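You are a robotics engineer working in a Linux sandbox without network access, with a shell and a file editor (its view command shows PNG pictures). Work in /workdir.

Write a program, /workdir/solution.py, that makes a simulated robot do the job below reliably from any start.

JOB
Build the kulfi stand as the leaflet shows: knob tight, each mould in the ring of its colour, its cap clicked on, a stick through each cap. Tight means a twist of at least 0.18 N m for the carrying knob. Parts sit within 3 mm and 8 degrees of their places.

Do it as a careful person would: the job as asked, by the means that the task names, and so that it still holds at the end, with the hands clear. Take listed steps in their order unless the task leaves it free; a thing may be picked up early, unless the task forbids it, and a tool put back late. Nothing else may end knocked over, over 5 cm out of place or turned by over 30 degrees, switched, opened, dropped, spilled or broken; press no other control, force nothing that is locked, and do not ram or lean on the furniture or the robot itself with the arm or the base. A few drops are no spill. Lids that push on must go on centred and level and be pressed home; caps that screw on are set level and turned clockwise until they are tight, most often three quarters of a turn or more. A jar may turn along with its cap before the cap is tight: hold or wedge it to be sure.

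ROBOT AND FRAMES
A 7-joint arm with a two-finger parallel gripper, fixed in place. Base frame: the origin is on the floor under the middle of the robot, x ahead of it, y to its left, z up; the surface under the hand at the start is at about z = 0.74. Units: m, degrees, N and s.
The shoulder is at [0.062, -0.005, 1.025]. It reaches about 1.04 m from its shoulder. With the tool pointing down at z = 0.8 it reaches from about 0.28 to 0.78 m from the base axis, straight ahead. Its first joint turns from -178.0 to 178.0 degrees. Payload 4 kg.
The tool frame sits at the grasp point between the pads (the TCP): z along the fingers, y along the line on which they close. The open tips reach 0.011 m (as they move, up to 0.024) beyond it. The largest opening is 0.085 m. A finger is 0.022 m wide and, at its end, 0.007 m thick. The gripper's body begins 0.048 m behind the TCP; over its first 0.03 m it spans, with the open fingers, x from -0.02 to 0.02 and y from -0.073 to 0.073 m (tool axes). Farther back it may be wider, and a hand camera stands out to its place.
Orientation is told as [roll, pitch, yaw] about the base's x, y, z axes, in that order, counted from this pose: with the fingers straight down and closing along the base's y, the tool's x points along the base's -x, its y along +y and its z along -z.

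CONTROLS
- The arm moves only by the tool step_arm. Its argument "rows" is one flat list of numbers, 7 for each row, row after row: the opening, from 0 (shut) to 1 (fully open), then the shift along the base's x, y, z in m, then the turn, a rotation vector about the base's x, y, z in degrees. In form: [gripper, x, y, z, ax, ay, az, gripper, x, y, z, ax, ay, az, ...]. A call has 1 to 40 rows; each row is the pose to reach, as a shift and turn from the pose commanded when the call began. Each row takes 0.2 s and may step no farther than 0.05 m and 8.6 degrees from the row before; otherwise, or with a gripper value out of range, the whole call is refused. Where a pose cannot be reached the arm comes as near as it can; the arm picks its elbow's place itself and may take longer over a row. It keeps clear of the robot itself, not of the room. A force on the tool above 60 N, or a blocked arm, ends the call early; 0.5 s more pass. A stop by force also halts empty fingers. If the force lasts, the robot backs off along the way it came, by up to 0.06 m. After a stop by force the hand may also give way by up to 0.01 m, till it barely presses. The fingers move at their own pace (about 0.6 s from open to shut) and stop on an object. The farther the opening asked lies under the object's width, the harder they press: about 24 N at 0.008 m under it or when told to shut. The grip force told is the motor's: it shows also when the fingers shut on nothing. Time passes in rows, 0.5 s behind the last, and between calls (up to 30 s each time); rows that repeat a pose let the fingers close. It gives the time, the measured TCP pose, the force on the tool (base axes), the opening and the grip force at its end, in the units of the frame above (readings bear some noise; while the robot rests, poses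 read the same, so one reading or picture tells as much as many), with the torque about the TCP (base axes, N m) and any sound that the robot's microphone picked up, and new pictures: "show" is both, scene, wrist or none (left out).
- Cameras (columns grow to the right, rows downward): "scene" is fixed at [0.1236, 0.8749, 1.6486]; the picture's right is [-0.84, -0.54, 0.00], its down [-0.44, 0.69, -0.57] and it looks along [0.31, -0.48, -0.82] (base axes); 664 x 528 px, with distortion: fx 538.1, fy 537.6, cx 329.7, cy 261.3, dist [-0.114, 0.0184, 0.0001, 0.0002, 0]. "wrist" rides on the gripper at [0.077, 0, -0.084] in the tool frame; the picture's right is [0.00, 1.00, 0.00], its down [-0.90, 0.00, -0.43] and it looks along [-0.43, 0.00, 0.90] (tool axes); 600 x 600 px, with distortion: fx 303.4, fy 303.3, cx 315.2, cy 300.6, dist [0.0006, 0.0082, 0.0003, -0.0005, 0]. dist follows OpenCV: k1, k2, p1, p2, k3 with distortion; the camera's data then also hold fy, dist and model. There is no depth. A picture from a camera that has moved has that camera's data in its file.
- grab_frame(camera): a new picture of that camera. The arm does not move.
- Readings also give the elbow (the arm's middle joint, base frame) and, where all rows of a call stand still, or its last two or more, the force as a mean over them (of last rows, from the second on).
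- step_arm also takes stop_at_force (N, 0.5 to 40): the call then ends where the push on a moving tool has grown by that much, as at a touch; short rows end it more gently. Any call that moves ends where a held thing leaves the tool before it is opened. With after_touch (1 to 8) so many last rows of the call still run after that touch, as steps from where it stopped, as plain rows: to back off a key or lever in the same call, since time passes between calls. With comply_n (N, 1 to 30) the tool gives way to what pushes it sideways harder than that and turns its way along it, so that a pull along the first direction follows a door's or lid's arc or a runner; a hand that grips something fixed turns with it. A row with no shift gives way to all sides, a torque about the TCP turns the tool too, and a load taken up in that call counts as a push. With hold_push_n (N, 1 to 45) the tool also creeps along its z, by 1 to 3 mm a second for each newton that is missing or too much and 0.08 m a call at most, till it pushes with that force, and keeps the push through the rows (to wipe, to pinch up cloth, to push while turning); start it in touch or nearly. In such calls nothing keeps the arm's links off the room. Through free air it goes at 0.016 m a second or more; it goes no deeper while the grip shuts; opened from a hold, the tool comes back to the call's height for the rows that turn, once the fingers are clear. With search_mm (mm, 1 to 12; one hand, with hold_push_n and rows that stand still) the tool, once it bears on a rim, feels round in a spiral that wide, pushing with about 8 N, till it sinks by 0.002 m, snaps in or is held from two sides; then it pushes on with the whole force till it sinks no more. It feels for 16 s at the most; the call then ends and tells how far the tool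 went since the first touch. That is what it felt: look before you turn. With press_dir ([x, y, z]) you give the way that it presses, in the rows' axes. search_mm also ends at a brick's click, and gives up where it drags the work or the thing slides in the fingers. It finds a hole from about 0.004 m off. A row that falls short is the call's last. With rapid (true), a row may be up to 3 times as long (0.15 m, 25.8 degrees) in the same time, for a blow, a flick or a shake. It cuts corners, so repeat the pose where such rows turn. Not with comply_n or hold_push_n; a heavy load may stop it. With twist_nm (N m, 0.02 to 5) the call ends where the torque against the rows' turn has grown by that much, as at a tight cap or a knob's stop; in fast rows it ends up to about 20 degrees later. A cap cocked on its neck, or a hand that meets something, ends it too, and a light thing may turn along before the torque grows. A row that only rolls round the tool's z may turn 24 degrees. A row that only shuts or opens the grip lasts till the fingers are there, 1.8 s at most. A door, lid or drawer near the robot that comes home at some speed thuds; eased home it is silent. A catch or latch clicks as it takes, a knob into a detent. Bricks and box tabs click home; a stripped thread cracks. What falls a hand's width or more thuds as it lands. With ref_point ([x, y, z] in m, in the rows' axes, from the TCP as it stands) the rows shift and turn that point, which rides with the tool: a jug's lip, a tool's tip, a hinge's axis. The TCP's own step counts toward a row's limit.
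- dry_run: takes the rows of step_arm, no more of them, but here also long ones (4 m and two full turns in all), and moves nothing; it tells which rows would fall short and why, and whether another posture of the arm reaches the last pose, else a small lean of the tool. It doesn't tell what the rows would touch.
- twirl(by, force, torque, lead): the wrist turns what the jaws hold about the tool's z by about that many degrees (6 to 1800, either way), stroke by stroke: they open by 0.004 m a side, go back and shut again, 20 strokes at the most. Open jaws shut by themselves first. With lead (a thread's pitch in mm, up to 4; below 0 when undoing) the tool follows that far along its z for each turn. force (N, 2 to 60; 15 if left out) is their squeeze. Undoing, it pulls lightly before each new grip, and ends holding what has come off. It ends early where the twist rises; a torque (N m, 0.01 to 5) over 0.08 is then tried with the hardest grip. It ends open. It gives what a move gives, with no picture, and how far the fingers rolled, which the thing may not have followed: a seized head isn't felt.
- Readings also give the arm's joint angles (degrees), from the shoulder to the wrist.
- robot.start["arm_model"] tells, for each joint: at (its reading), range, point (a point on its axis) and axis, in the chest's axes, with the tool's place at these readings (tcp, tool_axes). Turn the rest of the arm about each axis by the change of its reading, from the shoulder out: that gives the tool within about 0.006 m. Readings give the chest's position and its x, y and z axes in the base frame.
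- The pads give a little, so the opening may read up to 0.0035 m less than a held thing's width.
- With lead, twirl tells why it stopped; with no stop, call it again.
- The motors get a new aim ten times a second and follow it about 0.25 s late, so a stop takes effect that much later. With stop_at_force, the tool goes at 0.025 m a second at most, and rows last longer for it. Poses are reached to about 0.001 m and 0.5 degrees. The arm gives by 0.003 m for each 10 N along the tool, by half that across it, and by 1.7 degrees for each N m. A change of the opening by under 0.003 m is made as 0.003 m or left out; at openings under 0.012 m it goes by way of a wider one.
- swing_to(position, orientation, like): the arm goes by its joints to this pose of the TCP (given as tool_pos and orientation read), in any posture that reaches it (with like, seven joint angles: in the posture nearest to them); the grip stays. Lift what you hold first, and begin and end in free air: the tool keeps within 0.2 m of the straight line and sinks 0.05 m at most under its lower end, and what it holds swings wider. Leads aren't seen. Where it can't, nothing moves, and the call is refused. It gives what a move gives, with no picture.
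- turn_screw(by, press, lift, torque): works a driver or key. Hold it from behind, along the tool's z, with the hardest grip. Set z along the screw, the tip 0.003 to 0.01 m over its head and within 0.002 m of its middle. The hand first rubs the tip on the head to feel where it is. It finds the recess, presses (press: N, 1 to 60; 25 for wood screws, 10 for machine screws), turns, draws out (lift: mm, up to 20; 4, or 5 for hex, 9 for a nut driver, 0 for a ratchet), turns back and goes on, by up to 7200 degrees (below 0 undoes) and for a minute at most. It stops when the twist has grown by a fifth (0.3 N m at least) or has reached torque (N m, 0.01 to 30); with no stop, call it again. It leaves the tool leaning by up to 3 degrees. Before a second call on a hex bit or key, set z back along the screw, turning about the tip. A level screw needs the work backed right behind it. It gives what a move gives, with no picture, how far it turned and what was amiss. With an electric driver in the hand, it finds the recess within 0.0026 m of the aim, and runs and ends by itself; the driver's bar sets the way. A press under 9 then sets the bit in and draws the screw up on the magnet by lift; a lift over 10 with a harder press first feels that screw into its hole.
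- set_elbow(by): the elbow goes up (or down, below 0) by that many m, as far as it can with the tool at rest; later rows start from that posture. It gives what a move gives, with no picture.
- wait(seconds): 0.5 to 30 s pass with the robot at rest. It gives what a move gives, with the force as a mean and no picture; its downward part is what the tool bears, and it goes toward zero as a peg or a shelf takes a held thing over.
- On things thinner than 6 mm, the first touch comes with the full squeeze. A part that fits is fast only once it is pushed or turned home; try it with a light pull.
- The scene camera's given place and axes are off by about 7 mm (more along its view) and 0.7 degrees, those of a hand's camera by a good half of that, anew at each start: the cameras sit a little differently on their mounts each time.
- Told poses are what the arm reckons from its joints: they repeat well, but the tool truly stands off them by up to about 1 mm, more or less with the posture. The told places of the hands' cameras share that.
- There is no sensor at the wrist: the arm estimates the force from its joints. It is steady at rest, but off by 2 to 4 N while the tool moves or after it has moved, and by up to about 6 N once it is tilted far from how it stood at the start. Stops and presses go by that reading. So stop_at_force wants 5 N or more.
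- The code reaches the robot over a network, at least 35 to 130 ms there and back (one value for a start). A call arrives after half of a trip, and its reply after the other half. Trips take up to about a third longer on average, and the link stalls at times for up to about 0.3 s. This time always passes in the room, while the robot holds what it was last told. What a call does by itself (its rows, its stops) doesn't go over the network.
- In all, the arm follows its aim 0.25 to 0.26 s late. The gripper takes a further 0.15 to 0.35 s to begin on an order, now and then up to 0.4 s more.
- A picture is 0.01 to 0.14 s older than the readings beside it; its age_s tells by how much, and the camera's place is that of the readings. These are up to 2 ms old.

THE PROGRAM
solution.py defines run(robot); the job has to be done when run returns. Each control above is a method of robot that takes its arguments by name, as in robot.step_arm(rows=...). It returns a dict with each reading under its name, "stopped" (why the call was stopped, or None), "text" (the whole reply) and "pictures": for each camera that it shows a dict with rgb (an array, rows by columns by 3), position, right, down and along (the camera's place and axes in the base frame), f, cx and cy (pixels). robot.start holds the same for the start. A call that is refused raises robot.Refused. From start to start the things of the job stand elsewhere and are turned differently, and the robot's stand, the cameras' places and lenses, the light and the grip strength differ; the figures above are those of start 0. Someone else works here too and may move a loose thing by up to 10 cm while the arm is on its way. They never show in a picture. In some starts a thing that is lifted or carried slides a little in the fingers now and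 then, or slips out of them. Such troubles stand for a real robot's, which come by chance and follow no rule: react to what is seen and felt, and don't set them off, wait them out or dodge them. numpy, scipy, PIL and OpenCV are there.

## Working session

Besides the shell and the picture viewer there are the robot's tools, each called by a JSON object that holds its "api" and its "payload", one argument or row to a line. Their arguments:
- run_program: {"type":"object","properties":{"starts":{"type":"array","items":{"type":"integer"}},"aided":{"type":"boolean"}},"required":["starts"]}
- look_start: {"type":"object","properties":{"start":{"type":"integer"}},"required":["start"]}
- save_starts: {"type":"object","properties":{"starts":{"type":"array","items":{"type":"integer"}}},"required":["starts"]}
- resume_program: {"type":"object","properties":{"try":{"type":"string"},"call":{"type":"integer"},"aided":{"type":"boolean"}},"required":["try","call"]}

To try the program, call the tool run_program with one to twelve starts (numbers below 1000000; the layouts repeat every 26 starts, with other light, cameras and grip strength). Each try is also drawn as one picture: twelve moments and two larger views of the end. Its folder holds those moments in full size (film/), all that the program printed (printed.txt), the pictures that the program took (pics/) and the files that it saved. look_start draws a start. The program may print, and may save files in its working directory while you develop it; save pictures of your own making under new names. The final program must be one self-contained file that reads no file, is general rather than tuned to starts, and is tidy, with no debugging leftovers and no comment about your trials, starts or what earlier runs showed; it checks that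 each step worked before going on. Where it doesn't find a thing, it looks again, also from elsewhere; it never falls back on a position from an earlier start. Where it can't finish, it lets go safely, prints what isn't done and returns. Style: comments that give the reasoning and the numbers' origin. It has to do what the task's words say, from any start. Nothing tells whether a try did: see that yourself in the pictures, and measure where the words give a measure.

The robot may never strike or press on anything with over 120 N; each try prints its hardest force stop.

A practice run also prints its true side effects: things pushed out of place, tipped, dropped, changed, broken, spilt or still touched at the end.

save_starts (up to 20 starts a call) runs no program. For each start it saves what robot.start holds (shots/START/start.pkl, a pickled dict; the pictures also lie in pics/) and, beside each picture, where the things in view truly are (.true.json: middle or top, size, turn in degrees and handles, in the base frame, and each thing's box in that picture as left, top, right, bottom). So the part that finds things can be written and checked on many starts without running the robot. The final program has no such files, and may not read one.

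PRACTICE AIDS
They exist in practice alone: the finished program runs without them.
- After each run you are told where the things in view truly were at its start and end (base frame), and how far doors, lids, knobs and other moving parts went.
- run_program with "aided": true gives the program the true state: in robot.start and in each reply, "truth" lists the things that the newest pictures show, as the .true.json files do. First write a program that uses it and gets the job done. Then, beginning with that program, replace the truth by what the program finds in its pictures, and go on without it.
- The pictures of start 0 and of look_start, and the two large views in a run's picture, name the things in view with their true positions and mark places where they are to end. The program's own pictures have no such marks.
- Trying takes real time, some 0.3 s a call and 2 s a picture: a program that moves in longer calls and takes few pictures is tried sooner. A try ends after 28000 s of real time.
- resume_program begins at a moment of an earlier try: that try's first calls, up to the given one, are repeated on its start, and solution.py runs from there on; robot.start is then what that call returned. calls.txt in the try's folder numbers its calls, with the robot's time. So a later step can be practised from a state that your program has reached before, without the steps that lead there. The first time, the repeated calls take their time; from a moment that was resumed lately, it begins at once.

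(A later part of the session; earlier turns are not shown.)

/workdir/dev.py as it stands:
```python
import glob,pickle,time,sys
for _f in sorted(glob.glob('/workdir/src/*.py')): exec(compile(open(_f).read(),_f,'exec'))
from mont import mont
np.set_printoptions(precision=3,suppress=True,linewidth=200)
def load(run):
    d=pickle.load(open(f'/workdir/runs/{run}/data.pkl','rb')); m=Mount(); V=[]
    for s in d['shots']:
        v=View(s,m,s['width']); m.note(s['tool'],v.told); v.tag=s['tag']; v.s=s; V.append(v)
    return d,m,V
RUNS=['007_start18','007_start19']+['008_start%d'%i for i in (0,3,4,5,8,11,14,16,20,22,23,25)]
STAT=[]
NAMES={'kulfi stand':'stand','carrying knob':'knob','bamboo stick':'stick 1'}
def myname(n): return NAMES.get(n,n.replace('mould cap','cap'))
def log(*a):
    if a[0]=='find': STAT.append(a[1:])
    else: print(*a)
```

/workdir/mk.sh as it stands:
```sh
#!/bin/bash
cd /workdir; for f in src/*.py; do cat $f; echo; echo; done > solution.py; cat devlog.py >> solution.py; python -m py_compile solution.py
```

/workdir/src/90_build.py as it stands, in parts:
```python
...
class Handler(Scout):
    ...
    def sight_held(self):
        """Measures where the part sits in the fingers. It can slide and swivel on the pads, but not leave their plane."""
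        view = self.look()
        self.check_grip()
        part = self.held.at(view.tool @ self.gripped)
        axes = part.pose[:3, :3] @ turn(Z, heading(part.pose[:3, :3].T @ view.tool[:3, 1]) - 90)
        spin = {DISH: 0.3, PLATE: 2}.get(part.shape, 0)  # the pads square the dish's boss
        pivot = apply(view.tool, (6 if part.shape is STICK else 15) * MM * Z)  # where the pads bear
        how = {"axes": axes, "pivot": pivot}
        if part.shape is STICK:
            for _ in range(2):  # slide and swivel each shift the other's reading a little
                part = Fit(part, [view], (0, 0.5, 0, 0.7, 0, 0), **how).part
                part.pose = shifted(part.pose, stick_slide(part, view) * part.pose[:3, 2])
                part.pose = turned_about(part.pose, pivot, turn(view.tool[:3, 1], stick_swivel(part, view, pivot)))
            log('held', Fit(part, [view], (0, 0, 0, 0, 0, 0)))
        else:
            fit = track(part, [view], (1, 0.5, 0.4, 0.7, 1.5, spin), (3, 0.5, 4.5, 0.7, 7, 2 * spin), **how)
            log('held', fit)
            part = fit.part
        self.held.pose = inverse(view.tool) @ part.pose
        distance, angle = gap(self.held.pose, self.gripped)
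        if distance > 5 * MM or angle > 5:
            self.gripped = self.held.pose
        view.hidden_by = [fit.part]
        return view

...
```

```bash
cd /workdir && cat src/10_base.py src/20_arm.py src/42_parts.py src/44_hand.py
```

```text
import collections
import copy
import functools
import heapq
import itertools
import re

import cv2
import numpy as np
from scipy import ndimage
from scipy.optimize import least_squares
from scipy.spatial import cKDTree
from scipy.spatial.transform import Rotation

MM = 0.001
X, Y, Z = np.eye(3)
TABLE_Z = 0.74  # told with the job; the parts' true heights are measured
BOARD_Z = TABLE_Z + 10 * MM  # the wooden boards that the parts are laid out on


class Setback(Exception):
    """A step did not work; the caller looks again and makes a new plan."""


# ---------------------------------------------------------------- geometry
# A pose is a 4x4 matrix. Angles are in degrees.

def unit(v):
    v = np.asarray(v, float)
    return v / np.maximum(np.linalg.norm(v, axis=-1, keepdims=True), 1e-12)


def norm(v):
    return np.linalg.norm(v, axis=-1)


def wrap(angle, period=360.0):
    return (angle + period / 2) % period - period / 2


def heading(v):
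    return np.degrees(np.arctan2(v[1], v[0]))


def towards(angle):
    return np.array([np.cos(np.radians(angle)), np.sin(np.radians(angle)), 0.0])


def angle_between(a, b):
    return np.degrees(np.arccos(np.clip(unit(a) @ unit(b), -1, 1)))


def cross(a, b):
    return np.array([a[1] * b[2] - a[2] * b[1], a[2] * b[0] - a[0] * b[2], a[0] * b[1] - a[1] * b[0]])


def signed_angle(a, b, axis):
    return np.degrees(np.arctan2(cross(a, b) @ axis, a @ b))


def turn(axis, angle):
    return cv2.Rodrigues(np.radians(angle) * np.asarray(axis, float))[0]


def rotvec(matrix):
    return Rotation.from_matrix(matrix[:3, :3]).as_rotvec(degrees=True)


def pose(position=(0, 0, 0), axes=None):
    result = np.eye(4)
    result[:3, 3] = position
    if axes is not None:
        result[:3, :3] = axes
    return result


def inverse(frame):
    return np.linalg.inv(frame)


def apply(frame, points):
    return np.asarray(points, float) @ frame[:3, :3].T + frame[:3, 3]


def shifted(frame, shift):
    return pose(frame[:3, 3] + shift, frame[:3, :3])


def turned_about(frame, point, rotation):
    return pose(point + rotation @ (frame[:3, 3] - point), rotation @ frame[:3, :3])


def shortest_turn(a, b):
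    """The smallest rotation that takes direction a to direction b."""
    axis = cross(a, b)
    if norm(axis) < 1e-9:
        axis = cross(a, X if abs(a[0]) < 0.9 else Y)
    return turn(unit(axis), angle_between(a, b))


def blend(a, b, share):
    between = rotvec(b[:3, :3] @ a[:3, :3].T)
    return pose(a[:3, 3] + share * (b[:3, 3] - a[:3, 3]), turn(between, share) @ a[:3, :3])


def gap(a, b):
    """Distance and angle between two poses."""
    cosine = (np.trace(a[:3, :3].T @ b[:3, :3]) - 1) / 2
    return norm(a[:3, 3] - b[:3, 3]), np.degrees(np.arccos(np.clip(cosine, -1, 1)))


def tool_axes(camera_side, lean=0.0):
    """Fingers down, closing on a level line, with the camera towards the heading camera_side.

    A positive lean swings the fingertips towards that side, which brings the camera on top.
    """
    return turn(Z, camera_side) @ turn(Y, -lean) @ np.diag([1.0, -1.0, -1.0])


def small_pose(values):
    """A pose from a shift in mm and a rotation vector in degrees."""
    return pose(np.asarray(values[:3]) * MM, turn(values[3:], 1))
# ---------------------------------------------------------------- the arm

class Kinematics:
    """The arm with its elbow straight up (third joint at zero), which is the posture it is kept in."""

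    # Well inside the joints' ranges. Near zero at the fourth the arm is stretched, and at the sixth its wrist flips.
    LOW = np.array([-170, -20, -1, 17, -125, 14, -160])
    HIGH = np.array([170, 115, 1, 138, 125, 112, 160])

    def __init__(self, start):
        model = start["arm_model"]
        points = np.array(model["point"])
        self.shoulder = np.array(start["chest position"]) + [*points[0, :2], points[1, 2]]
        self.upper = norm(points[3] - points[1])
        self.fore = norm(points[5] - points[3])
        self.hand = norm(points[5] - model["tcp"])

    def azimuth(self, point):
        return heading(np.asarray(point)[:2] - self.shoulder[:2])

    def radius(self, point):
        return norm(np.asarray(point)[:2] - self.shoulder[:2])

    def joints(self, tool):
        """Joint angles for a tool pose; an arm that is too short comes out stretched."""
        along = tool[:3, 2]
        wrist = tool[:3, 3] - self.hand * along - self.shoulder
        cosine = (wrist @ wrist - self.upper ** 2 - self.fore ** 2) / (2 * self.upper * self.fore)
        elbow = np.arccos(np.clip(cosine, -1, 1))
        lift = (np.arctan2(np.hypot(wrist[0], wrist[1]), wrist[2])
                - np.arctan2(self.fore * np.sin(elbow), self.upper + self.fore * np.cos(elbow)))
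        swing = heading(wrist)
        forearm = np.sin(lift + elbow) * towards(swing) + np.cos(lift + elbow) * Z
        hinge = unit(cross(forearm, along))
        return np.array([swing, np.degrees(lift), 0.0, np.degrees(elbow),
                         signed_angle(towards(swing + 90), hinge, -forearm), angle_between(forearm, along),
                         signed_angle(hinge, -tool[:3, 1], -along)])

    def margin(self, tool):
        """Degrees left to the nearest joint limit; below zero the pose is not to be used."""
        q = self.joints(tool)
        return np.delete(np.minimum(q - self.LOW, self.HIGH - q), 2).min()

    def polar(self, tool):
        """A pose as azimuth, radius, height, lean (a level rotation vector) and spin about the fingers."""
        azimuth = self.azimuth(tool[:3, 3])
        axes = turn(Z, -azimuth) @ tool[:3, :3]
        lean = shortest_turn(-Z, axes[:, 2])
        last_joint = self.joints(tool)[6]
        spin = last_joint + wrap(heading(lean.T @ axes[:, 0]) - last_joint)
        return np.array([azimuth, self.radius(tool[:3, 3]), tool[2, 3], *rotvec(lean), spin])

    def from_polar(self, values):
        azimuth, radius, height, *lean, spin = values
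        return pose([*(self.shoulder + radius * towards(azimuth))[:2], height],
                    turn(Z, azimuth) @ turn(lean, 1) @ tool_axes(spin))

    def drawn_in(self, tool):
        """The pose, moved level towards the shoulder as far as it takes to be in reach."""
        inwards = -towards(self.azimuth(tool[:3, 3] - self.hand * tool[:3, 2]))
        for _ in range(300):
            if self.joints(tool)[3] >= self.LOW[3] - 4:
                break
            tool = shifted(tool, 1.5 * MM * inwards)
        return tool

    def arc(self, start, end):
        """Poses from start to end, round the shoulder, spinning the way that does not wind the wrist up."""
        a, b = self.polar(start), self.polar(end)
        count = int(np.ceil(max(gap(start, end)[0] / 0.025, np.abs(b - a).max() / 6.0, 1)))
        return [self.drawn_in(self.from_polar(a + (b - a) * i / count)) for i in range(1, count)] + [end]


class Arm:
    """Moves the tool through poses. Rows count from the pose last commanded, which is not told: aim keeps track of it."""

    FULL_OPENING = 0.085
    GIVE = 0.68 * MM  # for each newton; measured as the tool's lag behind its aim when it presses down

    def __init__(self, robot):
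        self.robot = robot
        self.kin = Kinematics(robot.start)
        self.reply = robot.start
        self.opening = self.FULL_OPENING
        self.aim = self.tool
        self.clicks = 0

    @property
    def tool(self):
        axes = Rotation.from_euler("xyz", self.reply["orientation"], degrees=True).as_matrix()
        return pose(self.reply["tool_pos"], axes @ np.diag([-1.0, 1.0, -1.0]))

    @property
    def width(self):
        return self.reply["width"]

    @property
    def force(self):
        return np.array(self.reply["force"])

    @property
    def torque(self):
        return np.array(self.reply["ft_torque"])

    def call(self, control, **arguments):
        try:
            self.reply = getattr(self.robot, control)(**arguments)
        except self.robot.Refused as refusal:
            raise Setback(f"the robot refused a move ({refusal})") from refusal
        self.clicks += bool(re.search(r"heard.*(snap|click)", self.reply["text"]))

    def follow(self, poses, **options):
        """One row for each pose. Returns whether all of them were run."""
        for first in range(0, len(poses), 40):
            batch = poses[first:first + 40]
            rows = [[min(self.opening / self.FULL_OPENING, 1.0), *(p[:3, 3] - self.aim[:3, 3]),
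                     *rotvec(p[:3, :3] @ self.aim[:3, :3].T)] for p in batch]
            self.call("step_arm", rows=np.ravel(rows).tolist(), **options)
            if self.reply["stopped"] or "out of reach" in self.reply["text"]:
                self.aim = self.tool
                return False
            self.aim = shifted(self.tool, -self.GIVE * self.force[2] * Z) if "hold_push_n" in options else batch[-1]
        return True

    def through(self, waypoints, step=0.03, swing=7.0, **options):
        """Straight lines through the waypoints, at most step metres and swing degrees a row (0.2 s)."""
        poses, last = [], self.aim
        for waypoint in waypoints:
            distance, angle = gap(last, waypoint)
            count = int(max(distance / step, angle / swing) * 0.99) + 1
            poses += [blend(last, waypoint, (i + 1) / count) for i in range(count)]
            last = waypoint
        return self.follow(poses, **options)

    def line(self, target, step=0.03, **options):
        return self.through([target], step, **options)

    def rise(self, height, step=0.01, **options):
        return self.line(self.kin.drawn_in(shifted(self.aim, height * Z)), step, **options)

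    def stay(self, rows=1, **options):
        return self.follow([self.aim] * rows, **options)

    def ease(self):
        """Takes any push off, so that the hand does not spring forward when it comes free."""
        if gap(self.aim, self.tool)[0] > 1 * MM:
            self.line(self.tool, 5 * MM)

    def grip(self, opening):
        self.opening = max(opening, 0.0)
        self.stay(2)

    def swing(self, target):
        """Goes to a pose by the joints, ending with the elbow up."""
        axes = target[:3, :3] @ np.diag([-1.0, 1.0, -1.0])
        self.call("swing_to", position=target[:3, 3].tolist(), like=self.kin.joints(target).tolist(),
                  orientation=Rotation.from_matrix(axes).as_euler("xyz", degrees=True).tolist())
        self.aim = self.tool
# The parts' sizes in mm were measured by fitting these models to close pictures from several sides.
RING_OFFSET = 36.0  # the rings' middles lie this far along both sides of the square post
RING_PLACES = [(RING_OFFSET * x, RING_OFFSET * y) for x, y in ((1, 1), (1, -1), (-1, -1), (-1, 1))]
STAND = Shape([Solid((78, 2.5), (80, 4.4), (80, 7.4), (78, 10)), Solid((8.85, 10), (8.85, 58), square=True),
               Solid((5.9, 58), (5.9, 74.2), square=True), Solid((4.9, 74.2), (4.9, 118.2)),
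               Solid((4.05, 118.2), (4.05, 132))], [mark(78, 10)])
DISH = Shape([Solid((72.9, 0), (72.9, 6.4)), Solid((13.85, 4), (13.85, 18), square=True)],
             [mark(70.25, 6.4), mark(9.6, 18, square=True)])
PLATE = Shape([Solid((79.8, 0), (79.8, 5)), Solid((12.8, 5), (12.8, 18.8))],
              [mark(6.5, 18.8, square=True)] + [mark(size, 5, at=at) for at in RING_PLACES for size in (22.5, 26.85)])
SPACER = Shape([Solid((8.85, 0), (8.85, 42.6))], [mark(size, *end) for size in (5.75, 8.42) for end in ((42.6, 1), (0, -1))])
KNOB = Shape([Solid((9.5, 0), (9.5, 13)), Solid((9.5, 13), (16.3, 17), (16.3, 29), (14.05, 32))],
             [mark(4.6, 0, -1), mark(14.05, 32)])
MOULD = Shape([Solid((10.85, 0), (20.3, 43.5), (20.3, 72))], [mark(17.55, 72)])
CAP = Shape([Solid((23.45, 0), (23.75, 11.2)), Solid((7.45, 11.2), (7.45, 18.8))],
            [mark(3.1, 18.5), mark(3.1, 0, -1), mark(21, 0, -1)])
STICK = Shape([Solid((2, 0), (2.7, 1), (2.7, 124), (2, 125))])
HOLDER = Shape([Solid((8.7, 0), (8.7, 26.5))])  # the wooden socket that a stick waits in
COLOURS = ("blue", "green", "yellow", "red")  # the plate's rings, in the order of RING_PLACES


class Part:
    """A thing of the job. Seen from any side, each of its paints lies within paint_gap of its middle."""

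    def __init__(self, name, shape, paints=("edge",), paint_gap=11 * MM):
        self.name, self.shape, self.paints, self.paint_gap = name, shape, paints, paint_gap
        self.pose = self.carrier = self.seat = self.gates = None

    def on(self, carrier, height, gates, at=(0, 0)):
        """Its place in the carrier's frame, in mm. Gates are the heights where it has to get past an edge."""
        self.carrier, self.seat = carrier, pose(np.array([*at, height]) * MM)
        self.gates = (np.array(gates) - height) * MM
        return self

    @property
    def middle(self):
        return apply(self.pose, self.shape.middle)

    @property
    def tilt(self):
        return angle_between(self.pose[:3, 2], Z)

    @property
    def plain(self):
        """Whether it is of one colour all over."""
        return len(self.paints) == 1 and self.paints[0] != "edge"

    def at(self, frame):
        other = copy.copy(self)
        other.pose = frame
        return other


def seat_of(part):
    """Where the part belongs, given where its carrier is: plumb under the carrier's edge that it meets first."""
    seat = part.carrier.pose @ part.seat
    return turned_about(seat, apply(seat, part.gates[0] * Z), shortest_turn(seat[:3, 2], Z))


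def off_seat(part):
    """How far the part's middle is from its place on its carrier."""
    return norm(part.middle - apply(part.carrier.pose @ part.seat, part.shape.middle))


def is_set_on(part):
    """Whether the part sits upright over its seat and is past its first gate."""
    offset = part.pose[:3, 3] - seat_of(part)[:3, 3]
    return norm(offset[:2]) < 5 * MM and -5 * MM < offset[2] < part.gates[0] - 1.5 * MM and part.tilt < 8


def stands_in_holder(part):
    return part.shape is STICK and part.tilt < 10 and part.pose[2, 3] < BOARD_Z + 15 * MM


def holder_of(stick):
    return Part("holder", HOLDER).at(pose([*apply(stick.pose, 13 * MM * Z)[:2], BOARD_Z]))


def parts_of_the_job():
    """In the leaflet's order."""
    stand = Part("stand", STAND)
    dish = Part("drip dish", DISH, ("slate",), 13 * MM).on(stand, 10, (132, 58))
    plate = Part("holder plate", PLATE, COLOURS, 36 * MM).on(stand, 58, (132, 118.2, 74.2))
    spacer = Part("spacer tube", SPACER).on(stand, 76.8, (132, 118.2))
    knob = Part("knob", KNOB, ("black",), 1 * MM).on(stand, 119.4, (132,))
    moulds = [Part(f"{colour} mould", MOULD, (colour,), 1 * MM).on(plate, -44, (5, -36), at)
              for colour, at in zip(COLOURS, RING_PLACES)]
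    caps = [Part(f"{colour} cap", CAP, (colour,), 1 * MM).on(mould, 64, (72,)) for colour, mould in zip(COLOURS, moulds)]
    sticks = [Part(f"stick for the {cap.name}", STICK, ("edge", "wood"), 4 * MM).on(cap, -61, (19.2,)) for cap in caps]
    return [stand, dish, plate, spacer, knob, *moulds, *caps, *sticks]
# ---------------------------------------------------------------- the hand

FAR = 20 * MM  # room that is ample


def link_end(width):
    """A finger swings on a 57.5 mm link; this is the link's run along the tool's y and z."""
    out = width / 2 - 5.65 * MM
    return np.array([out, np.sqrt((57.5 * MM) ** 2 - out ** 2)])


def fingertip(width):
    """How far the tips reach beyond the TCP: 11 mm when open, 24 mm when nearly shut."""
    return link_end(width)[1] - 33 * MM


class Hand:
    """The gripper at one opening, with camera and wrist, as boxes with rounded edges in the tool's frame."""

    def __init__(self, width):
        self.boxes = []
        half, tip = width / 2 / MM, fingertip(width) / MM
        pivot = np.array([13.2, -77.5])
        knuckle = pivot + link_end(width) / MM
        swing = heading(link_end(width)) - heading(link_end(0.0853))
        crank = [30.6, -83.5] + 31.7 * towards(swing - 6.8)[:2]
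        for a, b, half_x, half_y in (((half + 3.6, tip - 37.5), (half + 3.6, tip), 11, 3.6),  # pad
                                     ((half + 9, tip - 38), (half + 5.5, tip - 5), 8, 4.5),  # its back
                                     ((half + 9, tip - 36), (half + 30, tip - 52), 13.5, 8),  # finger joint
                                     (pivot, knuckle + 6 * unit(knuckle - pivot), 19.5, 6.5),  # inner link
                                     (crank + [0, -6], (half + 25.5, tip - 51), 13.5, 7)):  # outer link
            for side in (1, -1):
                self.add_bar([0, side * a[0], a[1]], [0, side * b[0], b[1]], half_x, half_y, rounding=3)
        self.fingers = len(self.boxes)
        self.add_bar([0, 0, -48], [0, 0, -70], 16, 22, rounding=3)  # palm
        self.add_bar([0, 0, -66], [0, 0, -90], 31, 40, rounding=5)  # its shoulders
        self.add_bar([0, 0, -66], [0, 0, -180], 38, 43, rounding=25)  # gripper's body
        self.add_bar([0, 0, -120], [0, 0, -360], 47, 47, rounding=45)  # wrist
        self.add_bar([77, 0, -83], [91, 0, -112], 18, 18, rounding=4)  # camera, with room for its mount's error
        self.add_bar([30, 0, -122], [85, 0, -100], 9, 12)  # its bracket
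        self.add_bar([30, 0, -157], [82, 0, -157], 24, 50, rounding=12)  # housing above the camera
        self.add_bar([-30, 0, -127], [-63, 0, -127], 22, 20)  # plug opposite
        signs = np.array(list(itertools.product((-1, 1), repeat=3)))
        self.corners = np.array([apply(frame, signs * (half - 0.3 * rounding)) for frame, half, rounding in self.boxes])

    def add_bar(self, a, b, half_x, half_y, rounding=0):
        a, b = np.array(a) * MM, np.array(b) * MM
        along = unit(b - a)
        x = X if a[0] == b[0] else cross(Y, along)
        frame = pose((a + b) / 2, np.array([x, cross(along, x), along]).T)
        self.boxes.append((frame, np.array([half_x * MM, half_y * MM, norm(b - a) / 2]), rounding * MM))

    def distances(self, points):
        """For each box, its distance from the nearest of the points: below zero if one is inside, FAR at most."""
        result = np.full(len(self.boxes), FAR)
        points = points[within(points, self.corners.reshape(-1, 3), FAR)]
        for index, (frame, half, rounding) in enumerate(self.boxes if len(points) else ()):
            near = points[within(points, self.corners[index], FAR + 0.3 * rounding)]
            if len(near):
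                over = np.abs((near - frame[:3, 3]) @ frame[:3, :3]) - (half - rounding)
                result[index] = (norm(np.maximum(over, 0)) + np.minimum(over.max(1), 0)).min() - rounding
        return np.minimum(result, FAR)


def within(points, corners, margin):
    return ((points > corners.min(0) - margin) & (points < corners.max(0) + margin)).all(1)


@functools.lru_cache(64)
def hand_at(width):
    return Hand(width)
```

```bash
cd /workdir && cp -r src bak/src_$(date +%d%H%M) && sed -i 's/view.hidden_by = \[fit.part\]/view.hidden_by = [part]/' src/90_build.py && ./mk.sh && cat > chk.py <<'EOF'
"""Poor man's static check: undefined globals, unused names, attributes never read / never set."""
import ast, builtins, symtable, sys, re, collections
src = open(sys.argv[1] if len(sys.argv) > 1 else 'solution.py').read()
top = symtable.symtable(src, 'x', 'exec')
defined = {s.get_name() for s in top.get_symbols() if s.is_assigned() or s.is_imported() or s.is_namespace()}
def walk(t):
    for s in t.get_symbols():
        n = s.get_name()
        if s.is_global() and s.is_referenced() and n not in defined and not hasattr(builtins, n): print('undefined', n, 'in', t.get_name(), t.get_lineno())
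    for c in t.get_children(): walk(c)
walk(top)
tree = ast.parse(src)
loads = collections.Counter(n.id for n in ast.walk(tree) if isinstance(n, ast.Name) and isinstance(n.ctx, ast.Load))
aloads = collections.Counter(n.attr for n in ast.walk(tree) if isinstance(n, ast.Attribute) and isinstance(n.ctx, ast.Load))
for n in sorted(defined):
    if not loads[n]: print('unused global', n)
for n in ast.walk(tree):
    if isinstance(n, ast.Attribute) and isinstance(n.ctx, ast.Store) and not aloads[n.attr]: print('attr never read', n.attr, n.lineno)
    if isinstance(n, ast.ClassDef):
        for f in n.body:
            if isinstance(f, ast.FunctionDef) and not f.name.startswith('__') and not aloads[f.name]: print('method unused', n.name, f.name)
    if isinstance(n, ast.FunctionDef):
        st = {m.id for m in ast.walk(n) if isinstance(m, ast.Name) and isinstance(m.ctx, ast.Store)} | {a.arg for a in n.args.args}
        ld = {m.id for m in ast.walk(n) if isinstance(m, ast.Name) and isinstance(m.ctx, ast.Load)}
        for x in st - ld - {'_', 'self'}: print('unused local', x, 'in', n.name, n.lineno)
EOF
python chk.py; cat src/50_fit.py
```

```text
undefined B in _p 2316
undefined B in log 2337
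undefined B in run 2367
unused global cKDTree
unused global heapq
unused global least_squares
method unused View rays
unused local v in log 2337
unused local B in _i 2377
attr never read other 925
attr never read other 925
attr never read wide 907
# ---------------------------------------------------------------- fitting shapes to pictures

CHANCE = 0.25  # share of a shape's edges that clutter meets by chance


class Match:
    """Edge points of a thing at a pose, each paired with the picture's best edge within reach pixels across it."""

    def __init__(self, view, frame, local, across, reach):
        self.view, self.local, self.pixels = view, local, view.project(apply(frame, local))
        self.scale = view.focal[0] / norm(frame[:3, 3] - view.eye)
        along = unit(np.cross(across, local - apply(inverse(frame), view.eye)))
        tangents = unit(view.project(apply(frame, local + 1e-4 * along)) - self.pixels)
        self.normals = tangents[:, ::-1] * [1, -1]
        outwards = view.project(apply(frame, local + 1e-4 * across)) - self.pixels
        self.normals *= np.sign((outwards * self.normals).sum(1))[:, None]

        steps = np.arange(-reach - 1, reach + 1.1, 0.5)
        spots = (self.pixels[:, None, None] + steps[None, :, None, None] * self.normals[:, None, None]
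                 + np.array([-1.2, 0, 1.2])[None, None, :, None] * tangents[:, None, None])
        profile = sample(smooth(view), spots).mean(2)
        slope = norm(profile[:, :-2] - profile[:, 2:])
        before, peak, after = slope[:, :-2], slope[:, 1:-1], slope[:, 2:]
        merit = np.sqrt(peak) * np.exp(-(steps[2:-2] / reach) ** 2) * (peak >= before) * (peak > after)
        best = np.arange(len(local)), merit.argmax(1)
        bend = np.minimum(before - 2 * peak + after, -1e-6)
        self.offsets = steps[2:-2][best[1]] + np.clip(0.25 * (before - after) / bend, -0.5, 0.5)[best]
        # Grain makes slopes of about 3 grey levels a pixel; from 10 on an edge counts fully.
        self.weights = np.clip((peak[best] - 3) / 7, 0, 1) * (merit[best] > 0)

    @classmethod
    def of_part(cls, part, view, reach, blockers=()):
        local, across = part.shape.edges(apply(inverse(part.pose), view.eye))
        seen = in_sight(view, apply(part.pose, local), blockers)
        match = cls(view, part.pose, local[seen], across[seen], reach)
        match.share = seen.mean()
        return match

    def misses(self, frame):
        """In pixels, were the part at that pose."""
        moved = self.view.project(apply(frame, self.local)) - self.pixels
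        return np.nan_to_num((moved * self.normals).sum(1) - self.offsets)

    def trust(self, frame, reach):
        """Weights for the misses: edges are good to 0.3 px, but a view counts as 25 separate edges at most."""
        weights = self.weights / (1 + (self.misses(frame) / (0.35 * reach)) ** 2) ** 2
        return np.sqrt(weights / max(1, weights.sum() / 25)) / 0.3

    def support(self, slack=0.8):
        """How well each edge is met. From close by, the shapes' own errors of some 0.3 mm add to the slack."""
        return self.weights * np.exp(-0.5 * self.offsets ** 2 / (slack ** 2 + (0.3 * MM * self.scale) ** 2))

    def hits(self, frames, slack):
        """For many poses at once: about how many of the edges would be met within slack pixels."""
        some = slice(None, None, len(self.local) // 120 + 1)
        points = self.local[some] @ frames[:, :3, :3].swapaxes(1, 2) + frames[:, None, :3, 3]
        ways = np.round(np.nan_to_num(heading(self.normals[some].T)) * EDGE_WAYS / 180).astype(int) % EDGE_WAYS
        off = edge_gaps(self.view)[(ways, *cells(self.view.rgb, self.view.project(points)))] / 4
        return np.maximum(1 - (off / slack) ** 2, 0).sum(1) * some.step


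def cast_about(merit):
    """The six values of best merit, up to about 2.5 off: random guesses, ever closer round the best so far."""
    rng, best = np.random.default_rng(0), np.zeros((10, 6))
    for size, slack in ((1.1, 5), (0.45, 3.5), (0.2, 2.5), (0.1, 2)):
        guesses = np.vstack([best, np.repeat(best, 70, axis=0) + rng.normal(0, size, (700, 6))])
        best = guesses[np.argsort(-merit(guesses, slack) * np.exp(-0.01 * norm(guesses) ** 2))[:10]]
    return best[0]


def gauss_newton(misses, weights, values, rounds=2):
    """Reweighted least squares on values that are scaled to be about 1 off at most."""
    for _ in range(rounds):
        here, scale = misses(values), weights(values)
        slopes = np.array([misses(values + 1e-3 * step) - here for step in np.eye(len(values))]) * scale / 1e-3
        values = values - np.linalg.solve(slopes @ slopes.T + np.eye(len(values)), slopes @ (here * scale) + values)
    return values


class Fit:
    """Moves a part, with any riders that are fixed to it, until the edges lie on those of the views.

    spread: how far off it may be, in mm along and degrees about the axes (the base's, if none are given).
    With wide, the nearest edges need not be the right ones, and the whole spread is searched first.
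    """

    def __init__(self, part, views, spread, blockers=(), axes=None, pivot=None, riders=(), wide=False):
        anchor = pose(part.middle if pivot is None else pivot, axes)
        spread, values = np.array(spread, float), np.zeros(7)
        group = [part, *riders]

        def motion(x):
            return anchor @ small_pose(x[:6] * spread) @ inverse(anchor)

        def match(reach):
            moved = [one.at(motion(values) @ one.pose) for one in group]
            return [(one, Match.of_part(now, view, reach, [*blockers, *(other for other in moved if other is not now)]))
                    for one, now in zip(group, moved) for view in views]

        def misses(x):  # the last value lets all outlines grow a little, as blur and bloom make them
            move = motion(x)
            return np.concatenate([found.misses(move @ one.pose) + 0.2 * x[6] for one, found in pairs])

        def merit(guesses, slack):
            motions = np.array([motion(guess) for guess in guesses])
            return sum(found.hits(motions @ one.pose, slack) for one, found in pairs)

        if wide:
            pairs = match(2)
            values[:6] = cast_about(merit)
        for reach in (3, 2, 1.5):
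            pairs = match(reach)
            values = gauss_newton(
                misses, lambda x: np.concatenate([found.trust(motion(x) @ one.pose, reach) for one, found in pairs]),
                values)
        self.wide, self.change = wide, values[:6] * spread
        self.pose = motion(values) @ part.pose
        if not part.shape.keyed:  # a spin about its own axis does not show, so none is made up
            self.pose[:3, :3] = shortest_turn(part.pose[:3, 2], self.pose[:3, 2]) @ part.pose[:3, :3]
        self.part, self.motion = part.at(self.pose), self.pose @ inverse(part.pose)
        self.matches = [found for _, found in match(2)]
        self.seen, self.support = self.evidence(views)

    def evidence(self, views):
        """How much these views show, in whole views of one part, and what share of those edges is met."""
        matches = [found for found in self.matches if found.view in views]
        support = np.concatenate([found.support() for found in matches])
        return sum(found.share for found in matches), support.sum() / (len(support) + 3)


def track(part, views, usual, unusual, blockers=(), **how):
    """The fit within the usual spread, unless one within the unusual is clearly better: the more so, the less is seen."""
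    near, far = Fit(part, views, usual, blockers, **how), Fit(part, views, unusual, blockers, wide=True, **how)
    near.other, far.other = far, near
    return far if far.support > near.support + 0.08 / np.clip(near.seen, 0.1, 0.8) else near


def colour_slopes(view, points):
    """Along a line of points: the change of each colour per pixel, and the steps in pixels."""
    pixels = view.project(points)
    steps = np.gradient(pixels, axis=0)
    return (sample(smooth(view), pixels + unit(steps)) - sample(smooth(view), pixels - unit(steps))) / 2, steps


def peaks(values):
    return values == ndimage.maximum_filter1d(values, 15)


def stick_slide(stick, view):
    """How far a held stick has slid along itself. Between the pads it is dark, up to where its upper end shows.

    The end's face may be lit or not, which moves its edge by 5 mm: a slide that is shorter is not told.
    """
    far_side = -unit(((view.eye - stick.middle) @ stick.pose[:3, :3]) * [1, 1, 0])
    slides = np.arange(-22, 4, 0.1) * MM
    slopes = colour_slopes(view, apply(stick.pose, STICK.radius * far_side + (STICK.height + slides[:, None]) * Z))[0]
    rise = slopes.max(1)
    ends = slides[peaks(rise) & (rise > max(8, 0.4 * rise.max()))]
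    return ends[0] if len(ends) and norm(slopes[slides > -5 * MM]).max() < 10 else 0.0


def stick_swivel(stick, view, pivot):
    """How far a held stick has swivelled about the line on which the pads close.

    That leaves it on the same line in the picture, so its tip is looked for along that line: at an edge, with
    flanks and an even colour all the way from the fingertips up to it.
    """
    hinge, sight = view.tool[:3, 1], view.eye - stick.pose[:3, 3]
    radius, height = STICK.solids[0].profile[1]
    tip = apply(stick.pose, radius * unit((sight @ stick.pose[:3, :3]) * [1, 1, 0]) + height * Z)
    if angle_between(sight, stick.pose[:3, 2]) > 58 or not in_sight(view, tip[None])[0]:
        return 0.0
    end_on = angle_between(tip - pivot, pivot - view.eye)
    angles = np.arange(-min(end_on, 22), 22, 0.1) * np.sign(cross(hinge, tip - pivot) @ sight)  # from the fingers outwards
    tips = np.array([pivot + turn(hinge, angle) @ (tip - pivot) for angle in angles])
    slope, steps = map(norm, colour_slopes(view, tips))
    flanks = np.mean([Match(view, np.eye(4), tips + radius * side, 0 * tips + side, 2).support(1.3)
                      for side in (hinge, -hinge)], axis=0)
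    likeness = np.cumsum((flanks - 0.4 - 0.12 * np.maximum(slope - 3, 0)) * steps * in_sight(view, tips + 5 * MM * hinge))
    way = np.cumsum(steps)
    merit = np.interp(way - 3, way, likeness) + 2.5 * np.sqrt(np.minimum(slope, 25))  # an edge's blur is 3 px wide
    return angles[np.argmax(np.where(peaks(slope), merit - 0.2 * np.abs(angles), -np.inf))]
```

```bash
cd /workdir && cat sm.py lg.sh rv.py; ls runs | tail -15
```

```text
import sys,glob,re,numpy as np
run=sys.argv[1] if len(sys.argv)>1 and sys.argv[1]!='-' else sorted(glob.glob('runs/*'))[-1][5:8]
N=int(sys.argv[2]) if len(sys.argv)>2 else 10
for d in sorted(glob.glob(f'runs/{run}_start*'),key=lambda d:int(d.split('start')[1])):
    out=[];cur='';tw=[];pr=[]
    for l in open(d+'/log.txt'):
        l=re.sub(' +',' ',l.strip())
        if '==' in l:
            cur=l.split('== ')[1].split(' final')[0].split(' REST')[0].replace('stick for the','st')
            if 'REST' in l: out.append(l.split()[0]+' REST '+cur)
            continue
        if ' stroke ' in l: tw.append(l.split()[-1].replace('0.','.')); last=l.split()[-3]; continue
        if 'pressed' in l: pr.append(str(round(float(re.search(r'F \[(.*?)\]',l)[1].split()[2])))); continue
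        m=re.search(r'err \[(.*?)\] tilt ([\d.]+)/(\d+)',l)
        bad=m and re.search(' (held|stand|carrier|placed) pic',l) and (np.abs(np.array(m[1].split(),float)*[1,1,.7]).max()>2.2 or abs(float(m[2])-float(m[3]))>3 or 'held' in l and 4<float(m[3])<60)
        if bad or re.search('SETBACK|searched|TRUTH|thud|crack|gone|Error|END|around|undone|DROP',l): out.append(f'[{cur}] '*('END' not in l)+re.sub(r' F \[.*','',l)[:140])
    print('#',d.split('start')[1],'tw',' '.join(tw[-7:]),len(tw),tw and last,'press',' '.join(pr),out[-1] if out and 'END' in out[-1] else '')
    for l in [o for o in out if 'END' not in o][:N]: print('   ',l)
#!/bin/bash
# lg.sh start from-pattern lines
d=$(ls -d /workdir/runs/*_start$1 | tail -1); grep -v " find \|call [0-9]* stopped in row [0-9]*: FORCE$" $d/log.txt | sed 's/  */ /g' | grep -m1 -A${3:-40} -- "$2" | cut -c1-${4:-150}
from dev import *
from t2 import overlay
class Run:
    def __init__(s,name):
        s.dir=sorted(glob.glob(f'/workdir/runs/{name}' if '_' in name else f'/workdir/runs/*_start{name}'))[-1]; s.d=d=pickle.load(open(s.dir+'/dev.pkl','rb')); s.m=Mount(); s.m.__dict__.update(d['mount']); s.K=Kinematics(d['start']); s.V={}
    def meta(s,n): return [v for v in s.d['views'] if v['n']==n][0]
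    def view(s,n):
        if n not in s.V:
            v=s.meta(n); s.V[n]=View(v|dict(rgb=cv2.imread(sorted(glob.glob(s.dir+'/pics/*_wrist.png'),key=lambda f:int(f.split('/')[-1].split('_')[0]))[n])[...,::-1]),s.m,v['width'])
        return s.V[n]
    def scene(s,n):
        v=s.meta(n); S=Scene()
        for p,T in zip(S.parts,v['poses']): p.pose=T
        S.built=[p for nm in v['built'] for p in S.parts if p.name==nm]; S.holders=[Part('holder',HOLDER).at(T) for T in v['holders']]
        g=s.d['ground']
        if g: G=Ground.__new__(Ground); G.__dict__.update(g); G.region=Region(g['region']['frame'],g['region']['half']); S.ground=G
        S.area=Region(s.d['area']['frame'],s.d['area']['half']); S.by={p.name:p for p in S.parts}; return S
    def draw(s,n,size=600,centre=None,half=None,kinds=None,dots=True):
        v=s.view(n); by={p.name:p for p in parts_of_the_job()}; sn=[x for x in s.d['snaps'] if x[1]==n and (kinds is None or x[0] in kinds)]
        if half is None: c,h=np.array([300,300.]),300
        else:
            c3=apply(sn[-1][3],by[sn[-1][2]].shape.middle if centre is None else np.array(centre)*MM); c=v.project(c3); h=half*MM*v.focal[0]/norm(c3-v.eye)
        k=size/2/h; M=np.array([[k,0,size/2-k*c[0]],[0,k,size/2-k*c[1]]]); im=cv2.warpAffine(v.rgb[...,::-1].copy(),M,(size,size),flags=cv2.INTER_CUBIC)
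        im=cv2.convertScaleAbs(im,alpha=235/max(np.percentile(im,97),30))
        for j,(kind,_,name,T) in enumerate(sn if dots else []):
            p,a=by[name].shape.edges(apply(inverse(T),v.eye))
            for q in v.project(apply(T,p))*k+M[:,2]:
                if np.isfinite(q).all() and abs(q).max()<9999: cv2.circle(im,(int(q[0]*16),int(q[1]*16)),16,(255,0,255) if kind=='held' else (0,255,0),-1,cv2.LINE_AA,4)
        cv2.putText(im,str(n),(5,20),0,.6,(0,255,255),2); return im
if __name__=='__main__':
    R=Run(sys.argv[1]); ns=sys.argv[2:]; mont([R.draw(int(n),600 if len(ns)<3 else 480) for n in ns],'v/a.png',min(3,len(ns)))
018_start6
018_start7
018_start9
019_start26
019_start28
019_start29
019_start33
019_start36
019_start37
019_start39
019_start41
019_start43
019_start45
019_start47
019_start50
```

{"api": "run_program", "payload": {
  "starts": [30,63],
  "aided": true
}}

```text
start 30: the program ran to its end; ended at 1001 s after 437 calls; force stops 0; side effects: none; picture: runs/020_start30/film.png
truly, at the start (base frame, m): kulfi stand middle [0.659, 0.215, 0.806], turned -90.0 degrees; drip dish middle [0.705, 0.405, 0.759], turned -90.0 degrees; holder plate middle [0.511, 0.481, 0.767], turned 101.0 degrees; spacer tube middle [0.518, 0.093, 0.771], turned -109.0 degrees; red mould middle [0.715, -0.083, 0.786], turned -90.0 degrees; bamboo stick middle [0.53, 0.057, 0.812], turned -90.0 degrees; yellow mould middle [0.567, 0.064, 0.786], turned 93.0 degrees; bamboo stick middle [0.53, 0.022, 0.812], turned -90.0 degrees; green mould middle [0.791, -0.063, 0.776], turned -37.0 degrees; bamboo stick middle [0.53, -0.013, 0.812], turned -90.0 degrees; blue mould middle [0.512, -0.104, 0.786], turned -177.0 degrees; bamboo stick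 middle [0.53, -0.048, 0.812], turned -90.0 degrees; carrying knob middle [0.571, -0.175, 0.766], turned 105.0 degrees; red mould cap middle [0.636, 0.075, 0.76], turned 114.0 degrees; yellow mould cap middle [0.654, -0.184, 0.76], turned 173.0 degrees; green mould cap middle [0.63, -0.013, 0.76], turned -90.0 degrees
truly, at the end (base frame, m): kulfi stand middle [0.659, 0.215, 0.806], turned -90.0 degrees; drip dish middle [0.659, 0.215, 0.759], turned -90.0 degrees; holder plate middle [0.66, 0.215, 0.807], turned -90.0 degrees; spacer tube middle [0.66, 0.215, 0.838], turned -159.0 degrees; red mould middle [0.624, 0.251, 0.79], turned -120.0 degrees; bamboo stick middle [0.623, 0.251, 0.82], turned 140.0 degrees; yellow mould middle [0.624, 0.179, 0.79], turned 109.0 degrees; bamboo stick middle [0.623, 0.179, 0.821], turned -64.0 degrees; green mould middle [0.696, 0.18, 0.79], turned -77.0 degrees; bamboo stick middle [0.696, 0.251, 0.82], turned 26.0 degrees; blue mould middle [0.696, 0.251, 0.79], turned -174.0 degrees; bamboo stick middle [0.696, 0.179, 0.82], turned -115.0 degrees; carrying knob middle [0.659, 0.215, 0.876], turned 128.0 degrees; red mould cap middle [0.624, 0.251, 0.827], turned 74.0 degrees; yellow mould cap middle [0.624, 0.179, 0.827], turned -106.0 degrees; green mould cap middle [0.696, 0.18, 0.827], turned -120.0 degrees
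The kulfi stand is built.

start 63: the program ran to its end; ended at 1795 s after 824 calls; force stops 0; side effects: none; picture: runs/020_start63/film.png
truly, at the start (base frame, m): kulfi stand middle [0.668, 0.367, 0.806], turned -90.0 degrees; drip dish middle [0.757, 0.557, 0.759], turned -90.0 degrees; holder plate middle [0.55, 0.682, 0.767], turned -69.0 degrees; spacer tube middle [0.547, 0.042, 0.771], turned 121.0 degrees; red mould middle [0.762, 0.05, 0.786], turned -93.0 degrees; bamboo stick middle [0.584, 0.2, 0.812], turned -93.0 degrees; yellow mould middle [0.739, 0.197, 0.786], turned 109.0 degrees; bamboo stick middle [0.583, 0.165, 0.812], turned -93.0 degrees; green mould middle [0.793, -0.026, 0.786], turned 177.0 degrees; bamboo stick middle [0.581, 0.13, 0.812], turned -93.0 degrees; blue mould middle [0.765, 0.12, 0.786], turned -93.0 degrees; bamboo stick middle [0.579, 0.095, 0.812], turned -93.0 degrees; carrying knob middle [0.581, -0.032, 0.766], turned -136.0 degrees; red mould cap middle [0.635, 0.22, 0.76], turned 47.0 degrees; yellow mould cap middle [0.688, -0.045, 0.76], turned -100.0 degrees; green mould cap middle [0.681, 0.125, 0.76], turned -93.0 degrees
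truly, at the end (base frame, m): kulfi stand middle [0.668, 0.368, 0.806], turned -91.0 degrees; drip dish middle [0.667, 0.368, 0.759], turned -91.0 degrees; holder plate middle [0.667, 0.368, 0.807], turned -91.0 degrees; spacer tube middle [0.668, 0.368, 0.838], turned 131.0 degrees; red mould middle [0.632, 0.404, 0.79], turned -113.0 degrees; bamboo stick middle [0.705, 0.403, 0.82], turned -140.0 degrees; yellow mould middle [0.631, 0.332, 0.79], turned 122.0 degrees; bamboo stick middle [0.631, 0.333, 0.82], turned -30.0 degrees; green mould middle [0.702, 0.331, 0.79], turned -94.0 degrees; bamboo stick middle [0.632, 0.404, 0.82], turned 175.0 degrees; blue mould middle [0.704, 0.403, 0.79], turned -95.0 degrees; bamboo stick middle [0.579, 0.095, 0.812], turned -93.0 degrees; carrying knob middle [0.668, 0.368, 0.876], turned -121.0 degrees; red mould cap middle [0.632, 0.404, 0.827], turned 1.0 degrees; yellow mould cap middle [0.631, 0.332, 0.827], turned -93.0 degrees; blue mould cap middle [0.704, 0.403, 0.827], turned -55.0 degrees
Not done: green cap, stick for the green cap.
```

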